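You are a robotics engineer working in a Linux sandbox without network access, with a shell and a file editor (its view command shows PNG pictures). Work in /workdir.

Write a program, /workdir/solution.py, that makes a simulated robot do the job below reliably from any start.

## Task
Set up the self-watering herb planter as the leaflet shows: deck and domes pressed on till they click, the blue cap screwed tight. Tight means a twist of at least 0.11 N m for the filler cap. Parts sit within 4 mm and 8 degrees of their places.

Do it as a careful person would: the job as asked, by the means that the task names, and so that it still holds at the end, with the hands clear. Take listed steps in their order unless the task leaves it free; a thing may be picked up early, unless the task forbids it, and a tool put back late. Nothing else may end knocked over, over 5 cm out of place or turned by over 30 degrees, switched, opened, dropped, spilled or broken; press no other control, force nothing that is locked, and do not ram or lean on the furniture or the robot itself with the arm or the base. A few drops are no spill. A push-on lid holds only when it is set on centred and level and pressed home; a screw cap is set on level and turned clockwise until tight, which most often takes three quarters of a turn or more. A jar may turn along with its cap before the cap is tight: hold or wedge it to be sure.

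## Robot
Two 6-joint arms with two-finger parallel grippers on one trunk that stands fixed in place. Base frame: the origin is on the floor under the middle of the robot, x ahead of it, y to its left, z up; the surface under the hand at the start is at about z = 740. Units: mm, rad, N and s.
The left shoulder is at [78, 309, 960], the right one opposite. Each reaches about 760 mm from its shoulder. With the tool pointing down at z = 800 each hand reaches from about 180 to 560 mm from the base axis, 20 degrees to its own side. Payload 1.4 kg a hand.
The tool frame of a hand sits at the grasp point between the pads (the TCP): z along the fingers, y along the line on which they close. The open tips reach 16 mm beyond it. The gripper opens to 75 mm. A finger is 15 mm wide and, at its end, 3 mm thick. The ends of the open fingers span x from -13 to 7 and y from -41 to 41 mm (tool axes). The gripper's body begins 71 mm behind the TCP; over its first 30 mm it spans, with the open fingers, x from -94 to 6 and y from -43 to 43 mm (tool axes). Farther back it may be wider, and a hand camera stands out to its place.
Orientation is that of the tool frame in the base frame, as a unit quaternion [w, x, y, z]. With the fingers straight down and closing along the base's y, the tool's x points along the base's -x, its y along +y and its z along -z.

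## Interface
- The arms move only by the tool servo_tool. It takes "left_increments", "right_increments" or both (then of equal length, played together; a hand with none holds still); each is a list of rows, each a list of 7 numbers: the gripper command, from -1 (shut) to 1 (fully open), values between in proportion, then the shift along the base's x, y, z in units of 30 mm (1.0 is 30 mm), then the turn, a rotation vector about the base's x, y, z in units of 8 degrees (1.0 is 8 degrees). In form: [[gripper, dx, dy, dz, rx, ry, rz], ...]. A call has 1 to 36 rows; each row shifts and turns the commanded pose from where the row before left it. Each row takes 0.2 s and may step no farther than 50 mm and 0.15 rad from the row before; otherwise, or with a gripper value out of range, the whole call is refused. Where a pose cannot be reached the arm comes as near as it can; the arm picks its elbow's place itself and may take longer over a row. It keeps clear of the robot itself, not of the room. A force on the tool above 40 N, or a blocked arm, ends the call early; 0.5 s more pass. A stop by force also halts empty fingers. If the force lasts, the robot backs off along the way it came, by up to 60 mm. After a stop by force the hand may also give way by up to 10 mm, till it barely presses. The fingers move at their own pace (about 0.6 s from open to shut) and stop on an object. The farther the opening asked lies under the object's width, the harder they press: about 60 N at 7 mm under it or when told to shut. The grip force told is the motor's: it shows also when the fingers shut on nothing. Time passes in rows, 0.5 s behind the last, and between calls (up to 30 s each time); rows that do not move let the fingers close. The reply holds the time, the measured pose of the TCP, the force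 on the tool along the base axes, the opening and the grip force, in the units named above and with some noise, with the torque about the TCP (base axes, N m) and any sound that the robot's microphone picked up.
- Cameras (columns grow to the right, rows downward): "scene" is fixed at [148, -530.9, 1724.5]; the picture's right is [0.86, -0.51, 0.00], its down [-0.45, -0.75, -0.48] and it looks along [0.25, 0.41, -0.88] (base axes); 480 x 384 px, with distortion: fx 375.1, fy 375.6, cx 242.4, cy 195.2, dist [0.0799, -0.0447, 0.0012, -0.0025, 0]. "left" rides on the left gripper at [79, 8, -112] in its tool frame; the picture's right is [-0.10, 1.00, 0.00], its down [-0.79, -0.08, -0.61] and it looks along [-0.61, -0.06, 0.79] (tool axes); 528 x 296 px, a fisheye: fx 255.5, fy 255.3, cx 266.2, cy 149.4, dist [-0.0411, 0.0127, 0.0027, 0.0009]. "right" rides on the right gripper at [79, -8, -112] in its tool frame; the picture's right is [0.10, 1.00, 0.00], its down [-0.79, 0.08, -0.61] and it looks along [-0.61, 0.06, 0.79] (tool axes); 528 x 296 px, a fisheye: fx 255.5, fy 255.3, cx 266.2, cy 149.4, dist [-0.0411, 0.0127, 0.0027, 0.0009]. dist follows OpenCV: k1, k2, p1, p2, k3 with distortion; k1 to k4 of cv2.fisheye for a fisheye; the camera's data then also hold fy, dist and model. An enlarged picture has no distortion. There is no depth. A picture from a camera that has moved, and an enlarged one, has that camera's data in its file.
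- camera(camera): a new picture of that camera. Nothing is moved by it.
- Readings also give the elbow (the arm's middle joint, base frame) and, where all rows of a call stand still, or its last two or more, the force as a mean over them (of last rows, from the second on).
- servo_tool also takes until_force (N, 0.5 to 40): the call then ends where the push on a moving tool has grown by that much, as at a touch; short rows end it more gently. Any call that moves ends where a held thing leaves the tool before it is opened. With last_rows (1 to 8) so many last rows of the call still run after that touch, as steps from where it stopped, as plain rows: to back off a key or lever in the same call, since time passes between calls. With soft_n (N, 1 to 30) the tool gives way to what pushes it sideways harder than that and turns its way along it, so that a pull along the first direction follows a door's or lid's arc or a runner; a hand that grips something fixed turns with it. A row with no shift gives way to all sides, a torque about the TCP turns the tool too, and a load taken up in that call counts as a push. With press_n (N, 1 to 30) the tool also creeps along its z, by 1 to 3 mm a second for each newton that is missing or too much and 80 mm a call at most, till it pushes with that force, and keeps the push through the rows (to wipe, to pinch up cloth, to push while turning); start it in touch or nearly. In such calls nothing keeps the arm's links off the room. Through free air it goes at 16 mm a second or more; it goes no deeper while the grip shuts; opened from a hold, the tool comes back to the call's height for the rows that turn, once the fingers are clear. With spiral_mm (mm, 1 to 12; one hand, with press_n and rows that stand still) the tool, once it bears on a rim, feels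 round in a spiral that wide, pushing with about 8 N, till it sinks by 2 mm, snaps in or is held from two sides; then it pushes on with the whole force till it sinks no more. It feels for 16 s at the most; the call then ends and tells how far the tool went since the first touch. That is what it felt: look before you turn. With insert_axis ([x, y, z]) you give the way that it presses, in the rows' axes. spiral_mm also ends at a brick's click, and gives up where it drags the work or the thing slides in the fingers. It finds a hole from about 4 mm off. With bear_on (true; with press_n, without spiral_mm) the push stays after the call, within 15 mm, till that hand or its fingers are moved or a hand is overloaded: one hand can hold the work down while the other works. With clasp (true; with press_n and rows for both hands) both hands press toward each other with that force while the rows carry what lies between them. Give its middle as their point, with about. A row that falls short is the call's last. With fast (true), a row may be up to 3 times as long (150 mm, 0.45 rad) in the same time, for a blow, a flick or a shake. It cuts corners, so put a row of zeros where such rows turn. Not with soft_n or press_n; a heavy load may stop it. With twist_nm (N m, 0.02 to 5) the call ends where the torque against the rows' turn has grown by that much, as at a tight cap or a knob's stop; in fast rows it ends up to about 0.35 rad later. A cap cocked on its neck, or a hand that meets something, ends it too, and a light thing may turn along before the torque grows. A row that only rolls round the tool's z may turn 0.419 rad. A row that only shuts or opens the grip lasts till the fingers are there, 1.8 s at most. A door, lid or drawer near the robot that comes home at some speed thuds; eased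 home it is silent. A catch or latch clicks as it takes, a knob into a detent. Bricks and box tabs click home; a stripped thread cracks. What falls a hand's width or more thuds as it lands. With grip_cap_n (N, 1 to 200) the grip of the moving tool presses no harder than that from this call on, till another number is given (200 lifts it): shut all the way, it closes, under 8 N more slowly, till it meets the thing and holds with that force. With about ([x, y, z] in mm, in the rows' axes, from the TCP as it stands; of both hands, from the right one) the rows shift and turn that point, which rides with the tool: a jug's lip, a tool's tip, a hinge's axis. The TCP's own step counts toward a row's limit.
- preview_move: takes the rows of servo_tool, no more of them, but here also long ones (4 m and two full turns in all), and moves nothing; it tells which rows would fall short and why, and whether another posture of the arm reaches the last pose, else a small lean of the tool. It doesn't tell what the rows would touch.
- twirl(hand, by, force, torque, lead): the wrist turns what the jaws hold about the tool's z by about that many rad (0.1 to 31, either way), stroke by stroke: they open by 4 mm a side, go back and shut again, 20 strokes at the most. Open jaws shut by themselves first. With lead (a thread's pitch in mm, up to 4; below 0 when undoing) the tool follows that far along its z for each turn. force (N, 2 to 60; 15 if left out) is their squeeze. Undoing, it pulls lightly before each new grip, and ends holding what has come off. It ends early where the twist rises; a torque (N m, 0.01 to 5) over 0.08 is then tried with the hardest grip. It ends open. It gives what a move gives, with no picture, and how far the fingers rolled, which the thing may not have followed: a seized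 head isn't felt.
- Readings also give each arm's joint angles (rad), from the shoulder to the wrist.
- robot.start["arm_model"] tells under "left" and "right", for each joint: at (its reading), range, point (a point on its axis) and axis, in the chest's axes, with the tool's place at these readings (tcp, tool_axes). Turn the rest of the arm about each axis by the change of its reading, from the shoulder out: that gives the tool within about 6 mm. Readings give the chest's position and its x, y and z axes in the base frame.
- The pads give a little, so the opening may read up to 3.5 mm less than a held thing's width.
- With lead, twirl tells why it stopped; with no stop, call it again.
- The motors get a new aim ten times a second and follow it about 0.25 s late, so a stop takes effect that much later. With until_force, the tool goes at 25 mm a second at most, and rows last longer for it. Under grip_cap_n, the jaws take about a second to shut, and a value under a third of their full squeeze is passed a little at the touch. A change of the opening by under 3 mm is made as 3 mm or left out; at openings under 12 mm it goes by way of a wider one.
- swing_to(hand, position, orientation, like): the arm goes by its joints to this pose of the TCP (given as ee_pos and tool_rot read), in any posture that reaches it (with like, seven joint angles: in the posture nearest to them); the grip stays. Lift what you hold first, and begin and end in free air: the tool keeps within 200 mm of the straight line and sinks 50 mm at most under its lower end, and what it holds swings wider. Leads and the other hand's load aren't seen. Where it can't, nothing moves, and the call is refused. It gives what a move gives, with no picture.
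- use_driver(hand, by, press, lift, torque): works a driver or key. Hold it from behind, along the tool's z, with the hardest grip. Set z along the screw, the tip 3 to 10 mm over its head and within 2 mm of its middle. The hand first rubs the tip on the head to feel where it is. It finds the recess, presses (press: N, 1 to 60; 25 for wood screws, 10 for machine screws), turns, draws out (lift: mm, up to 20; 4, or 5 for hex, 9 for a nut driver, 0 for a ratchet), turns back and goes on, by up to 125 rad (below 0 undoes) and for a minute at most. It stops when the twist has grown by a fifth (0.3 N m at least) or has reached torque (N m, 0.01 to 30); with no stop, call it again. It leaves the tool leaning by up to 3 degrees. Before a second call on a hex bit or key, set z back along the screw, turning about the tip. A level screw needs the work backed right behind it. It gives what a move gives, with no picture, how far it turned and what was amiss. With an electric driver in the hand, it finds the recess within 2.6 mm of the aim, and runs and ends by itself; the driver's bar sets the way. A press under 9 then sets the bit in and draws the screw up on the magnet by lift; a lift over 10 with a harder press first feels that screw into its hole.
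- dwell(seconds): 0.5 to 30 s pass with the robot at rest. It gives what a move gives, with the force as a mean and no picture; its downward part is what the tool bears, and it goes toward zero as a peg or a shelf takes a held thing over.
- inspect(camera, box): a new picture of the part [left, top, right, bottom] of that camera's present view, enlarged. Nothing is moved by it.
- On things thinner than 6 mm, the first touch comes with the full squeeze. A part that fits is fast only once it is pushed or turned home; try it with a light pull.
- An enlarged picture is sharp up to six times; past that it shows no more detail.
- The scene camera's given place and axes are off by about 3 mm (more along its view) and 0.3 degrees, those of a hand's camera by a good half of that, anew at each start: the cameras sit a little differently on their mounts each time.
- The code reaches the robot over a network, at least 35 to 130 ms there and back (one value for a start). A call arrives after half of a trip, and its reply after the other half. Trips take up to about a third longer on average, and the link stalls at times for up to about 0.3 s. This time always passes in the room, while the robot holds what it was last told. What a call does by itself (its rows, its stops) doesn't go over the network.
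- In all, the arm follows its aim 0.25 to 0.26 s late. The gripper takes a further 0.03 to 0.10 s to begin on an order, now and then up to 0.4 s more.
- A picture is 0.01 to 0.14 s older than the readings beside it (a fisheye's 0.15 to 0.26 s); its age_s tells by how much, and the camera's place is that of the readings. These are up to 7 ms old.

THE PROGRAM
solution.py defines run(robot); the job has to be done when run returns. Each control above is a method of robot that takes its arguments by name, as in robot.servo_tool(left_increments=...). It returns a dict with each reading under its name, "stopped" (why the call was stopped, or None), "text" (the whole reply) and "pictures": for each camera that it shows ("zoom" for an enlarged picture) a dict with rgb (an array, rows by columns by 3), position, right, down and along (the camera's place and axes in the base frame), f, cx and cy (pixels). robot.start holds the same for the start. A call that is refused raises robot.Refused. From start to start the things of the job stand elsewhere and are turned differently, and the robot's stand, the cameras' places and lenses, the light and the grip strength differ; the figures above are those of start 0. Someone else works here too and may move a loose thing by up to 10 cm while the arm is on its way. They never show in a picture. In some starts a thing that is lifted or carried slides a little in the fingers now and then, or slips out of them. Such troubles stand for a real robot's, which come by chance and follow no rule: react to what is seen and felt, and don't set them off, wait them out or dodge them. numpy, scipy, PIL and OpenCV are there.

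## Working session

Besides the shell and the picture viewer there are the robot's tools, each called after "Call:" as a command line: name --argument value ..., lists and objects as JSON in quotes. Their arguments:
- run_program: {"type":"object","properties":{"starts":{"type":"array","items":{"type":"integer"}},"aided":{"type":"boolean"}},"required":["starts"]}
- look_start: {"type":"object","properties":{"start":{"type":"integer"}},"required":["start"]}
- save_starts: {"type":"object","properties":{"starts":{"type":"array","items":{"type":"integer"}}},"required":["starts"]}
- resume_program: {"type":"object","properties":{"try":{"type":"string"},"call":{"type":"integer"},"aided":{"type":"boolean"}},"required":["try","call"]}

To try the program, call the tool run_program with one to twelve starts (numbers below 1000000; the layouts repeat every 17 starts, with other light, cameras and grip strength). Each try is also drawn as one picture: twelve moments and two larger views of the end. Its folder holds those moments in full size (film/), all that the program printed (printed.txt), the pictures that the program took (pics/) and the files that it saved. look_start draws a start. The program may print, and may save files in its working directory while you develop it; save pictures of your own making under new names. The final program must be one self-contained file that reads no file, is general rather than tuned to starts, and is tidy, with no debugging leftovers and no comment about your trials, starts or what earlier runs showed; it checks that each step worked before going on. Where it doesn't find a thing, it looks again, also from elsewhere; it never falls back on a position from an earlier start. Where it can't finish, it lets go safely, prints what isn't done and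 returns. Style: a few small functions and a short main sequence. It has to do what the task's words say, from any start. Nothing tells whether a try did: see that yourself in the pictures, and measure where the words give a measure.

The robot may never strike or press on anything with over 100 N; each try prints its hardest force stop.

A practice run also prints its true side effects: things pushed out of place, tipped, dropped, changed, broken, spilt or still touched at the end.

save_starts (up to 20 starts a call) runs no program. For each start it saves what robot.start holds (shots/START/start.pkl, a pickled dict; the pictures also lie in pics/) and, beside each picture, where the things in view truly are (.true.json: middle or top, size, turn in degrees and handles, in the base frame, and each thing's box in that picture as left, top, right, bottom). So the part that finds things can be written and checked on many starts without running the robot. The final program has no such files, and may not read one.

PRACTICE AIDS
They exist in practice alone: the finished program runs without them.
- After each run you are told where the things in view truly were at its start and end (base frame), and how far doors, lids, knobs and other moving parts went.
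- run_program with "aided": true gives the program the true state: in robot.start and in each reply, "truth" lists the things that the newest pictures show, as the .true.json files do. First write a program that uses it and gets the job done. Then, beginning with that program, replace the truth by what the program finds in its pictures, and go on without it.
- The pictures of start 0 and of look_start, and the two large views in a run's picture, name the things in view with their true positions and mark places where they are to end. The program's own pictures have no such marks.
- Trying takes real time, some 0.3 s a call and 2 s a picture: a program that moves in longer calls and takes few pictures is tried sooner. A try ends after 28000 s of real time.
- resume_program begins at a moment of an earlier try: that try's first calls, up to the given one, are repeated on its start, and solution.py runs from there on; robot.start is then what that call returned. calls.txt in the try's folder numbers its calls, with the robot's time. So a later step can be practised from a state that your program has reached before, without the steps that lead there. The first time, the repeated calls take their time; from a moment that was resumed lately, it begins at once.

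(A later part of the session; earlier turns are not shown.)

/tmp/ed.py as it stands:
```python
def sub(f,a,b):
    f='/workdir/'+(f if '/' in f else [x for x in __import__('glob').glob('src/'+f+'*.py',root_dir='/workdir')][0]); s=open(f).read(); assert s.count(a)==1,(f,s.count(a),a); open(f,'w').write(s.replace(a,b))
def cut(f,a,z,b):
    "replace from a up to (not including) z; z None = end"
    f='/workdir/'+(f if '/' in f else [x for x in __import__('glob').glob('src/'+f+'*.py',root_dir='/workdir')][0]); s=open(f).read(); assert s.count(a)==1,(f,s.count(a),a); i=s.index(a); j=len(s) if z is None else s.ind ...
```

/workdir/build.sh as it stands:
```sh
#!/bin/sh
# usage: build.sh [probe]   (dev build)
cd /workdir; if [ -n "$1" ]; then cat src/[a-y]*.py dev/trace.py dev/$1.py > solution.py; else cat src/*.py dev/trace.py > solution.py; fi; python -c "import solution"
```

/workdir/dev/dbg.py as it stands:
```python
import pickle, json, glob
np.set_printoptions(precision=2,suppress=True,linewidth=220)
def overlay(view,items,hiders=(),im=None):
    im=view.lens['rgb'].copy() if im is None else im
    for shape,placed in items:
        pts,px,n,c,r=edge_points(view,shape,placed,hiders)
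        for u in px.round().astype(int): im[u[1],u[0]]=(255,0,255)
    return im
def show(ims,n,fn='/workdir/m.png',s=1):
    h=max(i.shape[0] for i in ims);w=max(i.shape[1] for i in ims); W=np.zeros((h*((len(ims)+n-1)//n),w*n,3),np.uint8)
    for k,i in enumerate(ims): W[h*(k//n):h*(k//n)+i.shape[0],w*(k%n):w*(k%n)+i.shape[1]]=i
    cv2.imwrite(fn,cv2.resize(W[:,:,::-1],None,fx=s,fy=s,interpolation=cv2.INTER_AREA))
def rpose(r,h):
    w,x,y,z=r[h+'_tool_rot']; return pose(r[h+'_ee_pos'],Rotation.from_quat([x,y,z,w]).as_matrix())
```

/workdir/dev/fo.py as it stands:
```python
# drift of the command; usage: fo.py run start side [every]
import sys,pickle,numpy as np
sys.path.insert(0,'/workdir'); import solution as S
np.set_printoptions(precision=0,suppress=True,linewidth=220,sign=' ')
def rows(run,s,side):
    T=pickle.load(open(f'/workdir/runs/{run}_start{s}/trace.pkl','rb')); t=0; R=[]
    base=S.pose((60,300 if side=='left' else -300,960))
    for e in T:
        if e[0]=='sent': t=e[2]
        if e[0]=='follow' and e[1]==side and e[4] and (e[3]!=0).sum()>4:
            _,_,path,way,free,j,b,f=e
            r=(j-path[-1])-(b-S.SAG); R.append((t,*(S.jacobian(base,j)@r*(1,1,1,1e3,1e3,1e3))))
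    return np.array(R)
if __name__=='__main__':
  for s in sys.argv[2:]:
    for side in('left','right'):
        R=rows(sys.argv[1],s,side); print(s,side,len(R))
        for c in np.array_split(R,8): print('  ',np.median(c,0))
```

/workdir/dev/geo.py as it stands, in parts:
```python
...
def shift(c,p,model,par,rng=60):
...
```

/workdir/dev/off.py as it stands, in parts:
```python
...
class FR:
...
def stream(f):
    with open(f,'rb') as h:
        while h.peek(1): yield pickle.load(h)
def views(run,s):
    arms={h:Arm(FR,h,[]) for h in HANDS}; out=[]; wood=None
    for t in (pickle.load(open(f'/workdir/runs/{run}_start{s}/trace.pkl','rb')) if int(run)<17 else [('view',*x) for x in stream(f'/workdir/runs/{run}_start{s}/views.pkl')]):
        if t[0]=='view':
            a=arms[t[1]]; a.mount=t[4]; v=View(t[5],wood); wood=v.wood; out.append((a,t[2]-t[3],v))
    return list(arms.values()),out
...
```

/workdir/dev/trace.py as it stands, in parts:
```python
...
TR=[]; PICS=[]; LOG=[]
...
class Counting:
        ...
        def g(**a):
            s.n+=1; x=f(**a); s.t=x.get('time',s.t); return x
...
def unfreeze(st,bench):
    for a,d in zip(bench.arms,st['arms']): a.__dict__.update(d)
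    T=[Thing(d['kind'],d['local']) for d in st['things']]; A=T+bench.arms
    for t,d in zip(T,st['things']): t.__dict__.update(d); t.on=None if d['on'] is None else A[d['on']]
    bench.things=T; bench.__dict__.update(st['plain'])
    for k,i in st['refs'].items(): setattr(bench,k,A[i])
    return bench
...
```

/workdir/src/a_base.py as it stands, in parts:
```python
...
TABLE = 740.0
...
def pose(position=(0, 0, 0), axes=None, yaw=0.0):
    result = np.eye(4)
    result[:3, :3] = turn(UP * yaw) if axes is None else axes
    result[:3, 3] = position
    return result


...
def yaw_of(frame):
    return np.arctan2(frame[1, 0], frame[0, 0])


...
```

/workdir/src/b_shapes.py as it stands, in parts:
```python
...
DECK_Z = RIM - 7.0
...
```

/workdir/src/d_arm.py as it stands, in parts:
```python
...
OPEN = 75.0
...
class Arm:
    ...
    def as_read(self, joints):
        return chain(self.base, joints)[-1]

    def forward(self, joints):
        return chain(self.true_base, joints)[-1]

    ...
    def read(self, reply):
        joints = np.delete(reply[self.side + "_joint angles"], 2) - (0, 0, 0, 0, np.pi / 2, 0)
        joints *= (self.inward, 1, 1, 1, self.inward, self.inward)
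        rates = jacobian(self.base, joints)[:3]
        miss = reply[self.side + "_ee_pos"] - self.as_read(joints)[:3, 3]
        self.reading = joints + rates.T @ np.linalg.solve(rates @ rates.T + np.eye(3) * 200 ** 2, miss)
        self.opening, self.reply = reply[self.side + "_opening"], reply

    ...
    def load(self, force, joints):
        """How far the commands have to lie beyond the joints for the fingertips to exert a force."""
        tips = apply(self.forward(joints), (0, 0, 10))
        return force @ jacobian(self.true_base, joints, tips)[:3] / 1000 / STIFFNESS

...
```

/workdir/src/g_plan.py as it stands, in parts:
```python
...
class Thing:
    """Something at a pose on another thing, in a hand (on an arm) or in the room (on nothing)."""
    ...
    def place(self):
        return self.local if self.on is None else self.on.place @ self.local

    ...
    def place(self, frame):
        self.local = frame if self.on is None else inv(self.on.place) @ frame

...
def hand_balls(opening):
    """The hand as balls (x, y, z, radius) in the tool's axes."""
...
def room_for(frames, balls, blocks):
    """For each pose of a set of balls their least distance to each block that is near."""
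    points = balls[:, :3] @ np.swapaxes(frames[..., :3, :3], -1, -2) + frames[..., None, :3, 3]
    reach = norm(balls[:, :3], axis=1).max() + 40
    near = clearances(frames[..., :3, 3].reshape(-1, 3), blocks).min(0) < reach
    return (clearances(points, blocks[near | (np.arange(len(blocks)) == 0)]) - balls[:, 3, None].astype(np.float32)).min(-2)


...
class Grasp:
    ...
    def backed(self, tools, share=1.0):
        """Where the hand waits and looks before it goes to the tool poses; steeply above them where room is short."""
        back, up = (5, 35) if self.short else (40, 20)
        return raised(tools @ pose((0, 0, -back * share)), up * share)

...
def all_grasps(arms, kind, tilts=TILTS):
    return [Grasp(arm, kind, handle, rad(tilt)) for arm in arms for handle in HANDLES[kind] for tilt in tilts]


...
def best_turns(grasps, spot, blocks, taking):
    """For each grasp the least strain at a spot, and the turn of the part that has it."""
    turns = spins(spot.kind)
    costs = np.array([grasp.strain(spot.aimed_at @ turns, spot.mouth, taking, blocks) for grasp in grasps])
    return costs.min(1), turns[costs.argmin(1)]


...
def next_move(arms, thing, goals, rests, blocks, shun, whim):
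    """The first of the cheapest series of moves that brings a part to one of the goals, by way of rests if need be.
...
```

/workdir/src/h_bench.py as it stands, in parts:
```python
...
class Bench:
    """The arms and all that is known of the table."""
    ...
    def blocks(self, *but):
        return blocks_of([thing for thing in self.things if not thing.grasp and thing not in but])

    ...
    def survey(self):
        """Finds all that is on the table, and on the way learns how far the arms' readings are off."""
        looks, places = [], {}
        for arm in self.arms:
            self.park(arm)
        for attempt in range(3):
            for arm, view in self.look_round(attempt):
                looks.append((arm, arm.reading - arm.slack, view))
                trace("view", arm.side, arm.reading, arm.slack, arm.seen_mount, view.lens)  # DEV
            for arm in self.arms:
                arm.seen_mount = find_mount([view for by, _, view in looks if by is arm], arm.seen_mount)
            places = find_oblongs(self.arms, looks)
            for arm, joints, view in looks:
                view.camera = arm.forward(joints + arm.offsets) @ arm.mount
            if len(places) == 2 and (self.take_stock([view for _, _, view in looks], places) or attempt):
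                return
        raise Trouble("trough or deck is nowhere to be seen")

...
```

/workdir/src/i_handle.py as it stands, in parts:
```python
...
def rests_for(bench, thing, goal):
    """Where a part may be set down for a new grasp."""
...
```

```bash
cd /workdir && python - <<'E'
exec(open('/tmp/ed.py').read())
sub('h',"""            if len(places) == 2 and (""","""            shift = np.mean([arm.forward(joints + arm.offsets) - arm.as_read(joints) for arm, joints, _ in looks], axis=0)
            self.things[0].place = pose((*shift[:2, 3], TABLE))
            if len(places) == 2 and (""")
E
cat > /tmp/t.py <<'E'
exec(open('/workdir/dev/off.py').read())
for run,s in [('017',k) for k in range(51,63)]+[('018',k) for k in (63,64,65,66,67,68,71,72)]:
    try: st=pickle.load(open(f'/workdir/runs/{run}_start{s}/snap_deck.pkl','rb'))
    except Exception: continue
    b=unfreeze(st,Bench(FR)); d=b.deck
    A={a.side:a for a in b.arms}
    m=np.mean([A[side].forward(r-sl+A[side].offsets)-A[side].as_read(r-sl) for side,r,sl,m,l in stream(f'/workdir/runs/{run}_start{s}/views.pkl')],0)
    b.things[0].place=pose((*m[:2,3],TABLE))
    print(s,s%17,d.place[:3,3],round(np.degrees(yaw_of(d.place))),'shift',m[:2,3])
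    G=all_grasps(b.arms,'deck'); goal=Thing('deck',pose((0,0,DECK_Z)),b.trough,22); bl=b.blocks(d)
    c0=best_turns(G,d,bl,True)[0]; c1=best_turns(G,goal,bl,False)[0]
    print('  take',[(G[i].arm.side[0],round(np.degrees(G[i].tilt)),G[i].width,round(float(c0[i]),1),round(float(c1[i]),1)) for i in np.argsort(c0+c1)[:4]])
    try: g,sp=next_move(b.arms,d,[goal],rests_for(b,d,goal),bl,0,lambda n:np.zeros(n))
    except Trouble as t: print('   ',t,TR[-1][2]); continue
    tl=d.place@g.hold; rm=[room_for(x[None],hand_balls(min(g.width+20,OPEN)),bl[1:3]).min() for x in (tl,g.backed(tl,.35),g.backed(tl,1))]
    print('  ',g.arm.side,round(np.degrees(g.tilt)),g.width,sp.place[:3,3],round(TR[-1][2],1),'room',np.array(rm))
E
OMP_NUM_THREADS=1 python /tmp/t.py
```

```text
51 0 [348.14  61.11 740.92] -93 shift [ 0.1  -3.69]
  take [('r', 52, 8, 0.7, 1.1), ('r', 47, 8, 0.6, 1.3), ('r', 57, 8, 1.0, 1.8), ('l', 20, 20.8, 45.8, 0.2)]
   left 0 20.8 [372.82  99.99 740.  ] 2.3 room [42.81 55.97 87.4 ]
52 1 [363.54  48.28 741.16] -92 shift [4.73 3.87]
  take [('l', 20, 20.8, 0.6, 0.2), ('l', 10, 20.8, 0.0, 0.9), ('r', 57, 8, 1.9, 2.8), ('l', 28, 20.8, 75.0, 0.2)]
   left 20 20.8 [536.79  38.12 798.49] 1.8 room [ 4.2   5.95 36.6 ]
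53 2 [346.51 131.22 740.  ] -93 shift [-2.77  4.09]
  take [('l', -15, 8, 0.1, 0.3), ('l', 0, 8, 0.0, 0.5), ('l', -30, 8, 0.6, 0.5), ('l', -45, 20.8, inf, inf)]
   left 0 8 [371.51 171.22 740.  ] 2.5 room [174.29 174.58 178.87]
54 3 [361.43  47.02 740.  ] -89 shift [-1.15 -4.9 ]
  take [('l', -45, 20.8, inf, inf), ('l', -30, 20.8, inf, inf), ('l', -15, 20.8, 0.1, inf), ('l', 0, 20.8, 0.0, inf)]
   left 0 20.8 [361.43  47.02 740.  ] 5.0 room [55.15 66.49 95.15]
55 4 [287.61  38.91 740.  ] -91 shift [ 2.24 -3.52]
  take [('l', -15, 8, 0.1, 0.6), ('l', -45, 20.8, inf, inf), ('l', -15, 20.8, 0.1, inf), ('l', -30, 20.8, 0.2, inf)]
   left 0 8 [342.61  78.91 740.  ] 3.3 room [114.26 114.37 120.65]
56 5 [342.9  -23.95 740.  ] -97 shift [-3.66 -4.41]
  take [('l', 20, 20.8, 37.7, 0.9), ('r', 57, 8, 56.0, 2.6), ('l', 28, 20.8, 113.1, 0.3), ('r', 62, 8, 119.6, 43.6)]
   left 0 20.8 [367.9   16.05 740.  ] 2.5 room [44.31 57.31 88.46]
57 6 [353.46  46.28 741.24] -89 shift [ 3.19 -0.19]
  take [('l', 10, 20.8, 0.0, 1.2), ('l', 20, 20.8, 41.0, 0.2), ('l', 28, 20.8, 116.2, 0.2), ('l', 35, 20.8, 189.2, 0.3)]
   left 10 20.8 [557.49  62.45 799.28] 2.3 room [17.06 28.84 61.45]
58 7 [362.27 -31.53 741.54] -90 shift [ 2.38 -3.69]
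  take [('l', 20, 20.8, 0.6, 0.5), ('r', 47, 8, 1.1, 1.3), ('r', 52, 8, 6.2, 1.1), ('r', 57, 8, 46.4, 1.8)]
   left 20 20.8 [552.49   0.91 798.52] 2.1 room [ 4.23  5.76 36.3 ]
59 8 [349.4  -23.18 740.  ] -87 shift [ 4.16 -2.9 ]
  take [('l', 57, 8, 1.2, 30.3), ('r', 20, 20.8, 83.7, 0.4), ('l', 28, 20.8, 151.8, 0.5), ('r', 28, 20.8, 159.5, 0.2)]
   right 0 20.8 [404.4  -23.18 740.  ] 2.5 room [38.74 52.77 85.31]
60 9 [351.91  -1.8  740.  ] -76 shift [-1.26 -2.96]
  take [('r', 52, 8, 36.6, 1.7), ('l', 20, 20.8, 46.0, 0.7), ('r', 20, 20.8, 48.7, 0.3), ('r', 57, 8, 65.2, 2.3)]
   right 0 20.8 [376.91  -1.8  740.  ] 2.5 room [42.49 55.81 87.41]
61 10 [366.57  63.59 740.14] 84 shift [ -6.   -12.29]
  take [('l', -45, 20.8, inf, inf), ('l', -30, 20.8, inf, inf), ('l', -15, 20.8, inf, inf), ('l', 0, 20.8, inf, inf)]
   left 10 8 [365.34 102.55 740.  ] 2.9 room [ 95.34  96.63 106.66]
62 11 [343.72  64.75 740.  ] -94 shift [-4.69 -2.6 ]
  take [('l', 10, 20.8, 0.0, 0.3), ('r', 47, 8, 0.6, 1.5), ('r', 52, 8, 0.9, 1.2), ('r', 57, 8, 1.5, 1.9)]
   left 10 20.8 [511.43  38.64 798.47] 1.3 room [17.95 29.39 61.66]
63 12 [352.28  41.17 740.  ] -89 shift [1.93 7.58]
  take [('l', 10, 20.8, 0.0, 0.1), ('l', 35, 8, 7.5, 1.7), ('l', 41, 8, 17.3, 1.3), ('l', 47, 8, 19.8, 1.2)]
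   left 10 20.8 [507.34  85.54 797.45] 1.2 room [17.66 29.19 61.55]
64 13 [350.8   67.4  741.21] -98 shift [-2.13  3.27]
  take [('l', 10, 20.8, 0.0, 0.3), ('l', 20, 20.8, 0.8, 0.2), ('r', 52, 8, 0.7, 1.7), ('r', 57, 8, 1.1, 2.2)]
   left 10 20.8 [511.51  42.16 797.03] 1.3 room [24.   33.85 64.05]
65 14 [371.6  -48.99 740.  ] -94 shift [-0.22 -7.23]
  take [('r', 20, 20.8, 0.1, 0.2), ('r', 28, 20.8, 13.0, 0.2), ('l', 35, 20.8, 64.4, 0.7), ('r', 35, 20.8, 73.9, 0.3)]
   right 20 20.8 [549.01 -77.37 798.54] 1.4 room [19.34 18.58 41.1 ]
66 15 [326.83   3.59 740.  ] -93 shift [-14.18  -0.97]
  take [('r', 10, 20.8, 0.1, 0.4), ('r', 41, 8, 0.5, 1.2), ('r', 47, 8, 0.6, 1.1), ('r', 52, 8, 0.7, 1.2)]
   right 10 20.8 [497.22 -77.89 798.75] 1.5 room [11.07 24.87 59.52]
67 16 [381.4  -24.18 740.  ] -92 shift [15.5  -9.91]
  take [('l', 28, 20.8, 39.3, 0.5), ('r', 28, 20.8, 39.4, 0.5), ('l', 35, 20.8, 99.7, 0.3), ('r', 35, 20.8, 110.0, 0.4)]
   left 0 20.8 [406.4  -24.18 740.  ] 2.7 room [59.25 70.06 97.84]
68 0 [348.39  62.65 741.38] -92 shift [ 0.54 -3.34]
  take [('r', 52, 8, 0.7, 1.1), ('r', 47, 8, 0.6, 1.3), ('r', 57, 8, 1.0, 1.8), ('l', 20, 20.8, 48.1, 0.2)]
   left 0 20.8 [373.31 100.48 740.  ] 2.3 room [42.71 56.01 87.59]
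71 3 [361.08  47.42 740.  ] -89 shift [-1.3  -4.98]
  take [('l', -45, 20.8, inf, inf), ('l', -30, 20.8, inf, inf), ('l', -15, 20.8, 0.1, inf), ('l', 0, 20.8, 0.0, inf)]
   left 0 20.8 [361.08  47.42 740.  ] 5.1 room [54.99 66.36 95.04]
72 4 [287.61  39.88 740.  ] -91 shift [ 2.35 -2.74]
  take [('l', -15, 8, 0.1, 0.6), ('l', -45, 20.8, inf, inf), ('l', -15, 20.8, 0.1, inf), ('l', -30, 20.8, 0.2, inf)]
   left 0 8 [342.61  79.88 740.  ] 3.2 room [114.42 114.53 120.8 ]
```

```bash
cd /workdir && ./build.sh && echo "STOP='wicks'" >> solution.py && tail -3 solution.py
```

```text
    except Exception:
        import traceback; plog('CRASH',traceback.format_exc()); dump(); raise
STOP='wicks'
```

Call:
run_program --starts '[68]'

```text
start 68: the program ran to its end; ended at 343 s after 205 calls; force stops 0; side effects: none; picture: runs/020_start68/film.png
truly, at the start (base frame, mm): planter trough middle [543.0, 39.0, 772.0], turned -106.0 degrees; clay wick middle [308.0, -324.0, 760.0], turned 63.0 degrees; plant cup middle [409.0, 415.0, 761.0], turned 84.0 degrees; peat pellet middle [530.0, 359.0, 763.0], turned 117.0 degrees; basil marker middle [543.0, -365.0, 770.0], turned -90.0 degrees; clay wick middle [472.0, -254.0, 760.0], turned -119.0 degrees; plant cup middle [357.0, 317.0, 761.0], turned -156.0 degrees; peat pellet middle [639.0, 270.0, 763.0], turned -61.0 degrees; thyme marker middle [544.0, -225.0, 770.0], turned -90.0 degrees; clay wick middle [662.0, -257.0, 760.0], turned -66.0 degrees; plant cup middle [477.0, 551.0, 761.0], turned 159.0 degrees; peat pellet middle [549.0, 273.0, 763.0], turned -149.0 degrees; mint marker middle [543.0, -295.0, 770.0], turned -90.0 degrees; level float middle [593.0, -240.0, 781.0], turned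 -116.0 degrees; planter deck middle [348.0, 63.0, 757.0], turned -92.0 degrees; seed dome middle [394.0, 535.0, 762.0], turned 18.0 degrees
truly, at the end (base frame, mm): planter trough middle [543.0, 39.0, 772.0], turned -106.0 degrees; clay wick middle [540.0, -1.0, 766.0], turned 146.0 degrees; plant cup middle [409.0, 415.0, 761.0], turned 84.0 degrees; peat pellet middle [530.0, 359.0, 763.0], turned 117.0 degrees; basil marker middle [543.0, -365.0, 770.0], turned -90.0 degrees; clay wick middle [559.0, 66.0, 766.0], turned -96.0 degrees; plant cup middle [357.0, 317.0, 761.0], turned -156.0 degrees; peat pellet middle [639.0, 270.0, 763.0], turned -61.0 degrees; thyme marker middle [544.0, -225.0, 770.0], turned -90.0 degrees; clay wick middle [578.0, 133.0, 766.0], turned 24.0 degrees; plant cup middle [477.0, 551.0, 761.0], turned 159.0 degrees; peat pellet middle [549.0, 273.0, 763.0], turned -149.0 degrees; mint marker middle [543.0, -295.0, 770.0], turned -90.0 degrees; level float middle [593.0, -240.0, 781.0], turned -116.0 degrees; planter deck middle [348.0, 63.0, 757.0], turned -92.0 degrees; seed dome middle [394.0, 535.0, 762.0], turned 18.0 degrees
```

```bash
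cd /workdir; ls runs | tail -3; grep -c . runs/020_start68/log.txt; grep -n "swing" runs/020_start68/log.txt | head; python dev/fo.py 020 68 | cut -c1-600; python dev/lg.py 020 68 | cut -c1-300 | tail -20; grep -n swing runs/020_start68/calls.txt | head -8
```

```text
018_start79
020_start68
sim_start0
98
68 left 23
   [12.  1. -1. -0. -3. -1. -1.]
   [23. -0. -0. -0. -1.  1. -4.]
   [35.  1. -0.  0. -2. -1.  0.]
   [50. -0. -0. -0. -0.  4.  1.]
   [61.  0.  1.  1.  0. -4.  1.]
   [72. -0. -1.  1. -2. -0. -4.]
   [218.   1.   1.   1.   1.   1.  -0.]
   [246.   1.   0.  -0.   1.  -3.   2.]
68 right 33
   [80. -0.  0. -0.  0. -1. -3.]
   [98.  0.  1.  0.  3. -1.  2.]
   [116.  -1.   0.   0.  -1.   2.   2.]
   [130.  -0.   2.   1.   2.  -1.  -0.]
   [178.   0.  -0.   0.   0.  -1.   6.]
   [255.   1.   0.   1.  -1.  -5.  -1.]
   [290.  -1.   1.   1.   3.  -1.   4.]
   [331.   0.  -0.   0.  -2.  -0.   2.]

wick@664,-264,740 R35 w10 >329,-15,752 c3.36 a(2,4,-2) g8.8 ~3wi.48 h#4(-2,0,-3,1,-1,0) D(3,-1,0,1) L#6(3,1,1,0)
wick@329,-14,753 L28 w10 >579,128,746 c1.65 a(-1,-3,0) g8.8 h#11(0,0,-2,0,0,0) O(-1,-3,19,0) I(2,-1,13,1) R(0,0,5,0) D(0,-1,-1,0) L#15(1,0,0,0)
wick@472,-260,740 R35 w10 >560,60,748 c2.24 a(5,1,-3) a(3,-1,1) g8.8 h#21(-2,0,0,0,0,0) O(-2,-3,15,1) I(1,1,11,1) R(0,0,2,0) D(-1,1,-2,0) L#25(1,0,0,1)
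wick@304,-328,740 R28 w10 >540,-5,748 c1.78 a(-2,0,0) g8.8 h#30(-1,1,-2,0,0,0) O(-1,-1,19,1) I(0,0,4,0) D(0,0,-1,0) L#34(0,1,0,0)
1:1 0.8 s swing_to
3:3 4.5 s swing_to
5:5 8.3 s swing_to
8:8 13.0 s swing_to
11:11 16.4 s swing_to
14:14 19.8 s swing_to
17:17 23.8 s swing_to
20:20 28.6 s swing_to
```

```bash
cd /workdir && ./build.sh && tail -2 solution.py
```

```text
    except Exception:
        import traceback; plog('CRASH',traceback.format_exc()); dump(); raise
```

Call:
run_program --starts '[83,84,85,86,87,88,89,90,92,93,94,95]'

```text
start 83: the program ran to its end; ended at 1573 s after 948 calls; force stops 0; side effects: none; picture: runs/021_start83/film.png
truly, at the start (base frame, mm): planter trough middle [510.0, -74.0, 772.0], turned -90.0 degrees; clay wick middle [407.0, -419.0, 760.0], turned 17.0 degrees; plant cup middle [418.0, 221.0, 761.0], turned 172.0 degrees; peat pellet middle [572.0, 311.0, 763.0], turned -93.0 degrees; basil marker middle [573.0, -419.0, 770.0], turned -73.0 degrees; clay wick middle [656.0, -403.0, 760.0], turned 175.0 degrees; plant cup middle [590.0, 133.0, 761.0], turned -41.0 degrees; peat pellet middle [615.0, -41.0, 763.0], turned -178.0 degrees; thyme marker middle [533.0, -285.0, 770.0], turned -73.0 degrees; clay wick middle [482.0, -378.0, 760.0], turned -176.0 degrees; plant cup middle [340.0, 386.0, 761.0], turned 140.0 degrees; peat pellet middle [478.0, 146.0, 763.0], turned 159.0 degrees; mint marker middle [553.0, -352.0, 770.0], turned -73.0 degrees; level float middle [438.0, -287.0, 781.0], turned -106.0 degrees; planter deck middle [342.0, 6.0, 757.0], turned -93.0 degrees; seed dome middle [417.0, 337.0, 762.0], turned -87.0 degrees
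truly, at the end (base frame, mm): planter trough middle [510.0, -74.0, 772.0], turned -89.0 degrees; plant cup middle [518.0, -44.0, 804.0], turned 154.0 degrees; peat pellet middle [517.0, 25.0, 810.0], turned -125.0 degrees; basil marker middle [466.0, 26.0, 832.0], turned -90.0 degrees; peat pellet middle [520.0, -113.0, 810.0], turned -131.0 degrees; plant cup middle [519.0, -113.0, 804.0], turned 71.0 degrees; mint marker middle [467.0, -114.0, 832.0], turned -89.0 degrees; level float middle [483.0, -184.0, 787.0], turned -96.0 degrees; planter deck middle [510.0, -74.0, 815.0], turned -89.0 degrees; seed dome middle [518.0, -44.0, 836.0], turned -137.0 degrees; seed dome middle [519.0, -113.0, 836.0], turned 125.0 degrees; seed dome middle [517.0, 26.0, 836.0], turned -178.0 degrees; filler cap middle [533.0, -184.0, 819.0], turned -139.0 degrees; wick holder middle [369.0, -318.0, 748.0], turned -90.0 degrees; marker holder middle [550.0, -352.0, 750.0], turned -74.0 degrees

start 84: the program ran to its end; ended at 1478 s after 883 calls; force stops 0; side effects: none; picture: runs/021_start84/film.png
truly, at the start (base frame, mm): planter trough middle [540.0, -21.0, 772.0], turned -90.0 degrees; clay wick middle [572.0, -196.0, 760.0], turned -21.0 degrees; plant cup middle [502.0, 244.0, 761.0], turned -104.0 degrees; peat pellet middle [574.0, 203.0, 763.0], turned 111.0 degrees; basil marker middle [528.0, -398.0, 770.0], turned -94.0 degrees; clay wick middle [423.0, -398.0, 760.0], turned -120.0 degrees; plant cup middle [330.0, 519.0, 761.0], turned 3.0 degrees; peat pellet middle [303.0, 231.0, 763.0], turned -68.0 degrees; thyme marker middle [538.0, -258.0, 770.0], turned -94.0 degrees; clay wick middle [627.0, -310.0, 760.0], turned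 4.0 degrees; plant cup middle [308.0, 439.0, 761.0], turned 43.0 degrees; peat pellet middle [759.0, 356.0, 763.0], turned 8.0 degrees; mint marker middle [533.0, -328.0, 770.0], turned -94.0 degrees; level float middle [462.0, -264.0, 781.0], turned -73.0 degrees; planter deck middle [361.0, -15.0, 757.0], turned -91.0 degrees; seed dome middle [418.0, 374.0, 762.0], turned -108.0 degrees
truly, at the end (base frame, mm): planter trough middle [539.0, -22.0, 772.0], turned -90.0 degrees; plant cup middle [548.0, 78.0, 804.0], turned -123.0 degrees; peat pellet middle [549.0, 78.0, 810.0], turned 100.0 degrees; basil marker middle [496.0, 78.0, 832.0], turned -90.0 degrees; plant cup middle [547.0, -62.0, 804.0], turned -94.0 degrees; peat pellet middle [547.0, -63.0, 810.0], turned -108.0 degrees; thyme marker middle [496.0, 9.0, 832.0], turned -91.0 degrees; plant cup middle [548.0, 8.0, 804.0], turned -38.0 degrees; peat pellet middle [548.0, 7.0, 810.0], turned -15.0 degrees; mint marker middle [495.0, -61.0, 832.0], turned -90.0 degrees; level float middle [511.0, -132.0, 787.0], turned -54.0 degrees; planter deck middle [539.0, -22.0, 815.0], turned -90.0 degrees; seed dome middle [547.0, -62.0, 836.0], turned -149.0 degrees; seed dome middle [548.0, 78.0, 836.0], turned -162.0 degrees; seed dome middle [548.0, 8.0, 836.0], turned 174.0 degrees; filler cap middle [561.0, -132.0, 819.0], turned -111.0 degrees

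start 85: the program ran to its end; ended at 1455 s after 858 calls; force stops 0; side effects: none; picture: runs/021_start85/film.png
truly, at the start (base frame, mm): planter trough middle [543.0, 39.0, 772.0], turned -106.0 degrees; clay wick middle [308.0, -324.0, 760.0], turned 63.0 degrees; plant cup middle [409.0, 415.0, 761.0], turned 84.0 degrees; peat pellet middle [530.0, 359.0, 763.0], turned 117.0 degrees; basil marker middle [543.0, -365.0, 770.0], turned -90.0 degrees; clay wick middle [472.0, -254.0, 760.0], turned -119.0 degrees; plant cup middle [357.0, 317.0, 761.0], turned -156.0 degrees; peat pellet middle [639.0, 270.0, 763.0], turned -61.0 degrees; thyme marker middle [544.0, -225.0, 770.0], turned -90.0 degrees; clay wick middle [662.0, -257.0, 760.0], turned -66.0 degrees; plant cup middle [477.0, 551.0, 761.0], turned 159.0 degrees; peat pellet middle [549.0, 273.0, 763.0], turned -149.0 degrees; mint marker middle [543.0, -295.0, 770.0], turned -90.0 degrees; level float middle [593.0, -240.0, 781.0], turned -116.0 degrees; planter deck middle [348.0, 63.0, 757.0], turned -92.0 degrees; seed dome middle [394.0, 535.0, 762.0], turned 18.0 degrees
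truly, at the end (base frame, mm): planter trough middle [543.0, 39.0, 772.0], turned -106.0 degrees; plant cup middle [559.0, 65.0, 804.0], turned 37.0 degrees; peat pellet middle [540.0, -2.0, 810.0], turned 70.0 degrees; basil marker middle [528.0, 146.0, 832.0], turned -106.0 degrees; plant cup middle [578.0, 132.0, 804.0], turned -174.0 degrees; peat pellet middle [560.0, 65.0, 810.0], turned -76.0 degrees; thyme marker middle [509.0, 79.0, 832.0], turned -105.0 degrees; plant cup middle [540.0, -2.0, 804.0], turned 100.0 degrees; peat pellet middle [578.0, 132.0, 810.0], turned -162.0 degrees; mint marker middle [490.0, 13.0, 832.0], turned -106.0 degrees; level float middle [485.0, -60.0, 787.0], turned -103.0 degrees; planter deck middle [543.0, 39.0, 815.0], turned -106.0 degrees; seed dome middle [540.0, -2.0, 836.0], turned -17.0 degrees; seed dome middle [578.0, 132.0, 836.0], turned 56.0 degrees; seed dome middle [559.0, 65.0, 836.0], turned 60.0 degrees; filler cap middle [534.0, -73.0, 819.0], turned -145.0 degrees

start 86: the program ran to its end; ended at 1509 s after 849 calls; force stops 0; side effects: none; picture: runs/021_start86/film.png
truly, at the start (base frame, mm): planter trough middle [530.0, 33.0, 772.0], turned -93.0 degrees; clay wick middle [516.0, -196.0, 760.0], turned -121.0 degrees; plant cup middle [619.0, 278.0, 761.0], turned 77.0 degrees; peat pellet middle [341.0, 355.0, 763.0], turned -180.0 degrees; basil marker middle [580.0, -336.0, 770.0], turned -89.0 degrees; clay wick middle [439.0, -386.0, 760.0], turned 3.0 degrees; plant cup middle [421.0, 418.0, 761.0], turned 26.0 degrees; peat pellet middle [573.0, 365.0, 763.0], turned -106.0 degrees; thyme marker middle [577.0, -196.0, 770.0], turned -89.0 degrees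; plant cup middle [395.0, 496.0, 761.0], turned -178.0 degrees; peat pellet middle [305.0, 407.0, 763.0], turned 85.0 degrees; mint marker middle [579.0, -266.0, 770.0], turned -89.0 degrees; level float middle [521.0, -238.0, 781.0], turned -77.0 degrees; planter deck middle [358.0, 45.0, 757.0], turned -93.0 degrees; seed dome middle [448.0, 312.0, 762.0], turned 58.0 degrees; seed dome middle [322.0, 286.0, 762.0], turned 81.0 degrees
truly, at the end (base frame, mm): planter trough middle [529.0, 32.0, 772.0], turned -93.0 degrees; plant cup middle [543.0, 131.0, 804.0], turned 64.0 degrees; peat pellet middle [540.0, 62.0, 810.0], turned 108.0 degrees; basil marker middle [492.0, 134.0, 832.0], turned -94.0 degrees; plant cup middle [540.0, 61.0, 804.0], turned -33.0 degrees; peat pellet middle [543.0, 131.0, 810.0], turned -129.0 degrees; thyme marker middle [488.0, 65.0, 832.0], turned -93.0 degrees; plant cup middle [536.0, -8.0, 804.0], turned 91.0 degrees; peat pellet middle [535.0, -8.0, 810.0], turned -33.0 degrees; mint marker middle [483.0, -5.0, 832.0], turned -94.0 degrees; level float middle [494.0, -76.0, 787.0], turned -58.0 degrees; planter deck middle [529.0, 32.0, 815.0], turned -93.0 degrees; seed dome middle [543.0, 131.0, 836.0], turned 35.0 degrees; seed dome middle [540.0, 61.0, 836.0], turned 58.0 degrees; seed dome middle [536.0, -8.0, 836.0], turned 103.0 degrees; filler cap middle [545.0, -79.0, 819.0], turned -81.0 degrees

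start 87: the program ran to its end; ended at 935 s after 582 calls; force stops 0; side effects: hp marker mint is still touched; picture: runs/021_start87/film.png
truly, at the start (base frame, mm): planter trough middle [548.0, 124.0, 772.0], turned 87.0 degrees; clay wick middle [479.0, -257.0, 760.0], turned 121.0 degrees; plant cup middle [484.0, 482.0, 761.0], turned -152.0 degrees; peat pellet middle [527.0, 385.0, 763.0], turned -93.0 degrees; basil marker middle [567.0, -225.0, 770.0], turned -84.0 degrees; clay wick middle [544.0, -325.0, 760.0], turned 133.0 degrees; plant cup middle [572.0, 662.0, 761.0], turned 76.0 degrees; peat pellet middle [617.0, 328.0, 763.0], turned 151.0 degrees; thyme marker middle [552.0, -86.0, 770.0], turned -84.0 degrees; clay wick middle [288.0, -262.0, 760.0], turned 15.0 degrees; plant cup middle [382.0, 662.0, 761.0], turned 104.0 degrees; peat pellet middle [636.0, 563.0, 763.0], turned -49.0 degrees; mint marker middle [559.0, -155.0, 770.0], turned -84.0 degrees; level float middle [457.0, -74.0, 781.0], turned -70.0 degrees; planter deck middle [352.0, 128.0, 757.0], turned -94.0 degrees; seed dome middle [304.0, 515.0, 762.0], turned -33.0 degrees
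truly, at the end (base frame, mm): planter trough middle [548.0, 124.0, 772.0], turned 87.0 degrees; plant cup middle [535.0, 24.0, 804.0], turned 158.0 degrees; peat pellet middle [538.0, 94.0, 810.0], turned -130.0 degrees; basil marker middle [566.0, -225.0, 770.0], turned -84.0 degrees; plant cup middle [538.0, 94.0, 804.0], turned 8.0 degrees; peat pellet middle [534.0, 23.0, 810.0], turned 138.0 degrees; thyme marker middle [551.0, -86.0, 770.0], turned -84.0 degrees; plant cup middle [543.0, 164.0, 804.0], turned 43.0 degrees; peat pellet middle [543.0, 163.0, 810.0], turned -92.0 degrees; mint marker middle [588.0, 21.0, 832.0], turned -93.0 degrees; level float middle [582.0, 232.0, 787.0], turned -32.0 degrees; planter deck middle [548.0, 124.0, 815.0], turned 87.0 degrees; seed dome middle [543.0, 164.0, 836.0], turned -84.0 degrees; seed dome middle [538.0, 94.0, 836.0], turned 93.0 degrees; seed dome middle [535.0, 24.0, 836.0], turned -164.0 degrees; filler cap middle [402.0, -242.0, 748.0], turned -55.0 degrees
TROUBLE set_markers there is no way to bring the mint to its place
Not done: markers, cap (there is no way to bring the mint to its place).

start 88: the program ran to its end; ended at 1463 s after 845 calls; force stops 0; side effects: none; picture: runs/021_start88/film.png
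truly, at the start (base frame, mm): planter trough middle [521.0, 26.0, 772.0], turned 86.0 degrees; clay wick middle [422.0, -161.0, 760.0], turned -103.0 degrees; plant cup middle [657.0, 268.0, 761.0], turned -19.0 degrees; peat pellet middle [348.0, 468.0, 763.0], turned -45.0 degrees; basil marker middle [574.0, -352.0, 770.0], turned -82.0 degrees; plant cup middle [417.0, 258.0, 761.0], turned -152.0 degrees; peat pellet middle [732.0, 499.0, 763.0], turned -38.0 degrees; thyme marker middle [555.0, -213.0, 770.0], turned -82.0 degrees; clay wick middle [269.0, -199.0, 760.0], turned 131.0 degrees; plant cup middle [626.0, 385.0, 761.0], turned 91.0 degrees; peat pellet middle [281.0, 333.0, 763.0], turned 122.0 degrees; mint marker middle [564.0, -282.0, 770.0], turned -82.0 degrees; level float middle [431.0, -234.0, 781.0], turned -100.0 degrees; planter deck middle [362.0, 52.0, 757.0], turned -89.0 degrees; seed dome middle [528.0, 291.0, 762.0], turned -165.0 degrees; seed dome middle [387.0, 381.0, 762.0], turned -113.0 degrees
truly, at the end (base frame, mm): planter trough middle [518.0, 25.0, 772.0], turned 87.0 degrees; plant cup middle [509.0, -4.0, 804.0], turned -53.0 degrees; peat pellet middle [507.0, -75.0, 810.0], turned -117.0 degrees; basil marker middle [558.0, -76.0, 832.0], turned -92.0 degrees; plant cup middle [506.0, -75.0, 804.0], turned 176.0 degrees; peat pellet middle [512.0, 66.0, 810.0], turned -102.0 degrees; thyme marker middle [561.0, -7.0, 832.0], turned -93.0 degrees; plant cup middle [512.0, 65.0, 804.0], turned 49.0 degrees; peat pellet middle [510.0, -4.0, 810.0], turned 29.0 degrees; level float middle [550.0, 134.0, 787.0], turned -41.0 degrees; planter deck middle [518.0, 25.0, 815.0], turned 88.0 degrees; seed dome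 middle [509.0, -4.0, 836.0], turned 162.0 degrees; seed dome middle [506.0, -75.0, 836.0], turned 173.0 degrees; seed dome middle [512.0, 65.0, 836.0], turned 107.0 degrees; filler cap middle [501.0, 136.0, 819.0], turned 149.0 degrees; wick holder middle [369.0, -218.0, 748.0], turned -90.0 degrees

start 89: the program ran to its end; ended at 1541 s after 866 calls; force stops 0; side effects: none; picture: runs/021_start89/film.png
truly, at the start (base frame, mm): planter trough middle [520.0, 35.0, 772.0], turned 85.0 degrees; clay wick middle [233.0, -174.0, 760.0], turned 105.0 degrees; plant cup middle [259.0, 268.0, 761.0], turned -159.0 degrees; peat pellet middle [284.0, 514.0, 763.0], turned -24.0 degrees; basil marker middle [502.0, -310.0, 770.0], turned -92.0 degrees; clay wick middle [538.0, -371.0, 760.0], turned -28.0 degrees; plant cup middle [384.0, 332.0, 761.0], turned -36.0 degrees; peat pellet middle [606.0, 362.0, 763.0], turned -62.0 degrees; thyme marker middle [506.0, -170.0, 770.0], turned -92.0 degrees; clay wick middle [364.0, -134.0, 760.0], turned -118.0 degrees; plant cup middle [269.0, 410.0, 761.0], turned -159.0 degrees; peat pellet middle [690.0, 430.0, 763.0], turned -151.0 degrees; mint marker middle [504.0, -240.0, 770.0], turned -92.0 degrees; level float middle [397.0, -193.0, 781.0], turned -59.0 degrees; planter deck middle [285.0, 42.0, 757.0], turned -90.0 degrees; seed dome middle [527.0, 282.0, 762.0], turned 13.0 degrees
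truly, at the end (base frame, mm): planter trough middle [519.0, 36.0, 772.0], turned 85.0 degrees; plant cup middle [510.0, 6.0, 804.0], turned -126.0 degrees; peat pellet middle [515.0, 76.0, 810.0], turned -99.0 degrees; basil marker middle [556.0, -67.0, 832.0], turned -94.0 degrees; plant cup middle [504.0, -64.0, 804.0], turned -71.0 degrees; peat pellet middle [504.0, -64.0, 810.0], turned -114.0 degrees; thyme marker middle [561.0, 3.0, 832.0], turned -95.0 degrees; plant cup middle [515.0, 76.0, 804.0], turned 116.0 degrees; peat pellet middle [510.0, 7.0, 810.0], turned 167.0 degrees; mint marker middle [567.0, 72.0, 832.0], turned -93.0 degrees; level float middle [557.0, 143.0, 787.0], turned -24.0 degrees; planter deck middle [519.0, 36.0, 815.0], turned 85.0 degrees; seed dome middle [504.0, -64.0, 836.0], turned -23.0 degrees; seed dome middle [510.0, 6.0, 836.0], turned -39.0 degrees; seed dome middle [515.0, 76.0, 836.0], turned 101.0 degrees; filler cap middle [506.0, 147.0, 819.0], turned -27.0 degrees

start 90: the program ran to its end; ended at 1441 s after 818 calls; force stops 0; side effects: none; picture: runs/021_start90/film.png
truly, at the start (base frame, mm): planter trough middle [572.0, -6.0, 772.0], turned -98.0 degrees; clay wick middle [689.0, -443.0, 760.0], turned 131.0 degrees; plant cup middle [308.0, 403.0, 761.0], turned -70.0 degrees; peat pellet middle [617.0, 429.0, 763.0], turned 0.0 degrees; basil marker middle [575.0, -353.0, 770.0], turned -94.0 degrees; clay wick middle [417.0, -219.0, 760.0], turned -70.0 degrees; plant cup middle [534.0, 469.0, 761.0], turned -40.0 degrees; peat pellet middle [352.0, 245.0, 763.0], turned 31.0 degrees; thyme marker middle [585.0, -214.0, 770.0], turned -94.0 degrees; clay wick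 middle [452.0, -3.0, 760.0], turned 157.0 degrees; plant cup middle [458.0, 198.0, 761.0], turned 162.0 degrees; peat pellet middle [468.0, 293.0, 763.0], turned 133.0 degrees; mint marker middle [580.0, -284.0, 770.0], turned -94.0 degrees; level float middle [454.0, -145.0, 781.0], turned -70.0 degrees; planter deck middle [347.0, -21.0, 757.0], turned -96.0 degrees; seed dome middle [549.0, 223.0, 762.0], turned -2.0 degrees
truly, at the end (base frame, mm): planter trough middle [571.0, -6.0, 772.0], turned -99.0 degrees; plant cup middle [573.0, -47.0, 804.0], turned -161.0 degrees; peat pellet middle [573.0, -47.0, 810.0], turned -49.0 degrees; basil marker middle [543.0, 99.0, 832.0], turned -99.0 degrees; plant cup middle [583.0, 21.0, 804.0], turned -89.0 degrees; peat pellet middle [583.0, 22.0, 810.0], turned 12.0 degrees; thyme marker middle [532.0, 30.0, 832.0], turned -99.0 degrees; plant cup middle [594.0, 91.0, 804.0], turned 151.0 degrees; peat pellet middle [595.0, 91.0, 810.0], turned 106.0 degrees; mint marker middle [521.0, -39.0, 832.0], turned -98.0 degrees; level float middle [527.0, -112.0, 787.0], turned -70.0 degrees; planter deck middle [571.0, -6.0, 815.0], turned -99.0 degrees; seed dome middle [594.0, 91.0, 836.0], turned -1.0 degrees; seed dome middle [573.0, -47.0, 836.0], turned -18.0 degrees; seed dome middle [583.0, 21.0, 836.0], turned -14.0 degrees; filler cap middle [576.0, -118.0, 819.0], turned -45.0 degrees

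start 92: the program ran to its end; ended at 1357 s after 807 calls; force stops 0; side effects: none; picture: runs/021_start92/film.png
truly, at the start (base frame, mm): planter trough middle [548.0, 6.0, 772.0], turned -105.0 degrees; clay wick middle [275.0, -91.0, 760.0], turned -168.0 degrees; plant cup middle [398.0, 209.0, 761.0], turned 60.0 degrees; peat pellet middle [472.0, 409.0, 763.0], turned 150.0 degrees; basil marker middle [686.0, -375.0, 770.0], turned -84.0 degrees; clay wick middle [402.0, -381.0, 760.0], turned 2.0 degrees; plant cup middle [323.0, 380.0, 761.0], turned -4.0 degrees; peat pellet middle [352.0, 309.0, 763.0], turned -173.0 degrees; thyme marker middle [670.0, -236.0, 770.0], turned -84.0 degrees; clay wick middle [539.0, -442.0, 760.0], turned -158.0 degrees; plant cup middle [431.0, 477.0, 761.0], turned -10.0 degrees; peat pellet middle [357.0, 502.0, 763.0], turned 75.0 degrees; mint marker middle [678.0, -306.0, 770.0], turned -84.0 degrees; level float middle [499.0, -188.0, 781.0], turned -101.0 degrees; planter deck middle [361.0, -31.0, 757.0], turned -89.0 degrees; seed dome middle [547.0, 231.0, 762.0], turned 106.0 degrees
truly, at the end (base frame, mm): planter trough middle [547.0, 6.0, 772.0], turned -106.0 degrees; plant cup middle [582.0, 99.0, 804.0], turned 42.0 degrees; peat pellet middle [544.0, -35.0, 810.0], turned 106.0 degrees; basil marker middle [532.0, 113.0, 832.0], turned -106.0 degrees; plant cup middle [563.0, 32.0, 804.0], turned -72.0 degrees; peat pellet middle [581.0, 99.0, 810.0], turned 133.0 degrees; thyme marker middle [513.0, 47.0, 832.0], turned -107.0 degrees; plant cup middle [545.0, -35.0, 804.0], turned -68.0 degrees; peat pellet middle [563.0, 32.0, 810.0], turned 18.0 degrees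; mint marker middle [494.0, -22.0, 832.0], turned -104.0 degrees; level float middle [490.0, -93.0, 787.0], turned -85.0 degrees; planter deck middle [547.0, 6.0, 815.0], turned -106.0 degrees; seed dome middle [582.0, 99.0, 836.0], turned 110.0 degrees; seed dome middle [563.0, 32.0, 836.0], turned 174.0 degrees; seed dome middle [545.0, -35.0, 836.0], turned -34.0 degrees; filler cap middle [539.0, -106.0, 819.0], turned 148.0 degrees

start 93: the program ran to its end; ended at 1488 s after 884 calls; force stops 0; side effects: none; picture: runs/021_start93/film.png
truly, at the start (base frame, mm): planter trough middle [536.0, -45.0, 772.0], turned -83.0 degrees; clay wick middle [425.0, -203.0, 760.0], turned -99.0 degrees; plant cup middle [588.0, 170.0, 761.0], turned -87.0 degrees; peat pellet middle [344.0, 220.0, 763.0], turned 163.0 degrees; basil marker middle [525.0, -464.0, 770.0], turned -91.0 degrees; clay wick middle [421.0, -429.0, 760.0], turned -3.0 degrees; plant cup middle [452.0, 330.0, 761.0], turned 113.0 degrees; peat pellet middle [373.0, 318.0, 763.0], turned 177.0 degrees; thyme marker middle [529.0, -324.0, 770.0], turned -91.0 degrees; clay wick middle [713.0, -375.0, 760.0], turned 84.0 degrees; plant cup middle [369.0, 385.0, 761.0], turned 29.0 degrees; peat pellet middle [431.0, 225.0, 763.0], turned -2.0 degrees; mint marker middle [527.0, -394.0, 770.0], turned -91.0 degrees; level float middle [505.0, -256.0, 781.0], turned -90.0 degrees; planter deck middle [344.0, -21.0, 757.0], turned -86.0 degrees; seed dome middle [657.0, 445.0, 762.0], turned -129.0 degrees
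truly, at the end (base frame, mm): planter trough middle [535.0, -46.0, 772.0], turned -84.0 degrees; plant cup middle [532.0, 54.0, 804.0], turned -92.0 degrees; peat pellet middle [540.0, -15.0, 810.0], turned 155.0 degrees; basil marker middle [480.0, 49.0, 832.0], turned -85.0 degrees; plant cup middle [540.0, -15.0, 804.0], turned 76.0 degrees; peat pellet middle [548.0, -85.0, 810.0], turned 160.0 degrees; thyme marker middle [488.0, -21.0, 832.0], turned -84.0 degrees; plant cup middle [548.0, -85.0, 804.0], turned -62.0 degrees; peat pellet middle [533.0, 54.0, 810.0], turned -16.0 degrees; mint marker middle [495.0, -90.0, 832.0], turned -84.0 degrees; level float middle [519.0, -157.0, 787.0], turned -84.0 degrees; planter deck middle [535.0, -46.0, 815.0], turned -84.0 degrees; seed dome middle [548.0, -85.0, 836.0], turned 168.0 degrees; seed dome middle [532.0, 54.0, 836.0], turned 94.0 degrees; seed dome middle [540.0, -15.0, 836.0], turned -32.0 degrees; filler cap middle [568.0, -153.0, 819.0], turned -166.0 degrees

start 94: the program ran to its end; ended at 1371 s after 800 calls; force stops 0; side effects: none; picture: runs/021_start94/film.png
truly, at the start (base frame, mm): planter trough middle [524.0, -48.0, 772.0], turned -90.0 degrees; clay wick middle [300.0, -345.0, 760.0], turned 75.0 degrees; plant cup middle [409.0, 297.0, 761.0], turned 127.0 degrees; peat pellet middle [656.0, 376.0, 763.0], turned 75.0 degrees; basil marker middle [524.0, -463.0, 770.0], turned -97.0 degrees; clay wick middle [536.0, -253.0, 760.0], turned -73.0 degrees; plant cup middle [741.0, 155.0, 761.0], turned 103.0 degrees; peat pellet middle [639.0, 111.0, 763.0], turned 31.0 degrees; thyme marker middle [541.0, -324.0, 770.0], turned -97.0 degrees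; clay wick middle [380.0, -417.0, 760.0], turned -42.0 degrees; plant cup middle [567.0, 181.0, 761.0], turned 21.0 degrees; peat pellet middle [495.0, 150.0, 763.0], turned 116.0 degrees; mint marker middle [532.0, -393.0, 770.0], turned -97.0 degrees; level float middle [418.0, -195.0, 781.0], turned -74.0 degrees; planter deck middle [353.0, 1.0, 757.0], turned -76.0 degrees; seed dome middle [728.0, 238.0, 762.0], turned 117.0 degrees
truly, at the end (base frame, mm): planter trough middle [521.0, -49.0, 772.0], turned -92.0 degrees; plant cup middle [528.0, -90.0, 804.0], turned 85.0 degrees; peat pellet middle [531.0, -19.0, 810.0], turned 39.0 degrees; basil marker middle [480.0, 53.0, 832.0], turned -92.0 degrees; plant cup middle [530.0, -19.0, 804.0], turned 60.0 degrees; peat pellet middle [528.0, -90.0, 810.0], turned 8.0 degrees; thyme marker middle [478.0, -18.0, 832.0], turned -92.0 degrees; plant cup middle [532.0, 51.0, 804.0], turned 8.0 degrees; peat pellet middle [533.0, 51.0, 810.0], turned 144.0 degrees; mint marker middle [476.0, -87.0, 832.0], turned -91.0 degrees; level float middle [490.0, -159.0, 787.0], turned -77.0 degrees; planter deck middle [521.0, -49.0, 815.0], turned -92.0 degrees; seed dome middle [528.0, -90.0, 836.0], turned 95.0 degrees; seed dome middle [530.0, -19.0, 836.0], turned -121.0 degrees; seed dome middle [532.0, 51.0, 836.0], turned -18.0 degrees; filler cap middle [540.0, -160.0, 819.0], turned 0.0 degrees

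start 95: the program ran to its end; ended at 1533 s after 869 calls; force stops 1, the hardest at 40 N; side effects: none; picture: runs/021_start95/film.png
truly, at the start (base frame, mm): planter trough middle [524.0, 52.0, 772.0], turned -90.0 degrees; clay wick middle [424.0, -253.0, 760.0], turned -9.0 degrees; plant cup middle [484.0, 286.0, 761.0], turned -81.0 degrees; peat pellet middle [627.0, 10.0, 763.0], turned 174.0 degrees; basil marker middle [524.0, -299.0, 770.0], turned -90.0 degrees; clay wick middle [590.0, -200.0, 760.0], turned 38.0 degrees; plant cup middle [365.0, 305.0, 761.0], turned -74.0 degrees; peat pellet middle [623.0, 105.0, 763.0], turned 72.0 degrees; thyme marker middle [523.0, -159.0, 770.0], turned -90.0 degrees; clay wick middle [572.0, -328.0, 760.0], turned -149.0 degrees; plant cup middle [554.0, 488.0, 761.0], turned -86.0 degrees; peat pellet middle [352.0, 388.0, 763.0], turned -14.0 degrees; mint marker middle [523.0, -229.0, 770.0], turned -90.0 degrees; level float middle [440.0, -187.0, 781.0], turned -93.0 degrees; planter deck middle [370.0, 72.0, 757.0], turned 86.0 degrees; seed dome middle [629.0, 297.0, 762.0], turned 171.0 degrees
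truly, at the end (base frame, mm): planter trough middle [522.0, 51.0, 772.0], turned -91.0 degrees; plant cup middle [532.0, 151.0, 804.0], turned -94.0 degrees; peat pellet middle [530.0, 10.0, 810.0], turned -161.0 degrees; plant cup middle [531.0, 81.0, 804.0], turned -97.0 degrees; peat pellet middle [533.0, 152.0, 810.0], turned 87.0 degrees; thyme marker middle [479.0, 82.0, 832.0], turned -91.0 degrees; plant cup middle [530.0, 11.0, 804.0], turned -140.0 degrees; peat pellet middle [532.0, 81.0, 810.0], turned -51.0 degrees; mint marker middle [478.0, 12.0, 832.0], turned -90.0 degrees; level float middle [493.0, -58.0, 787.0], turned -76.0 degrees; planter deck middle [522.0, 51.0, 815.0], turned -91.0 degrees; seed dome middle [532.0, 151.0, 836.0], turned 148.0 degrees; seed dome middle [531.0, 81.0, 836.0], turned -84.0 degrees; seed dome middle [530.0, 11.0, 836.0], turned -123.0 degrees; filler cap middle [543.0, -59.0, 819.0], turned -146.0 degrees; wick holder middle [369.0, -218.0, 748.0], turned -90.0 degrees
```

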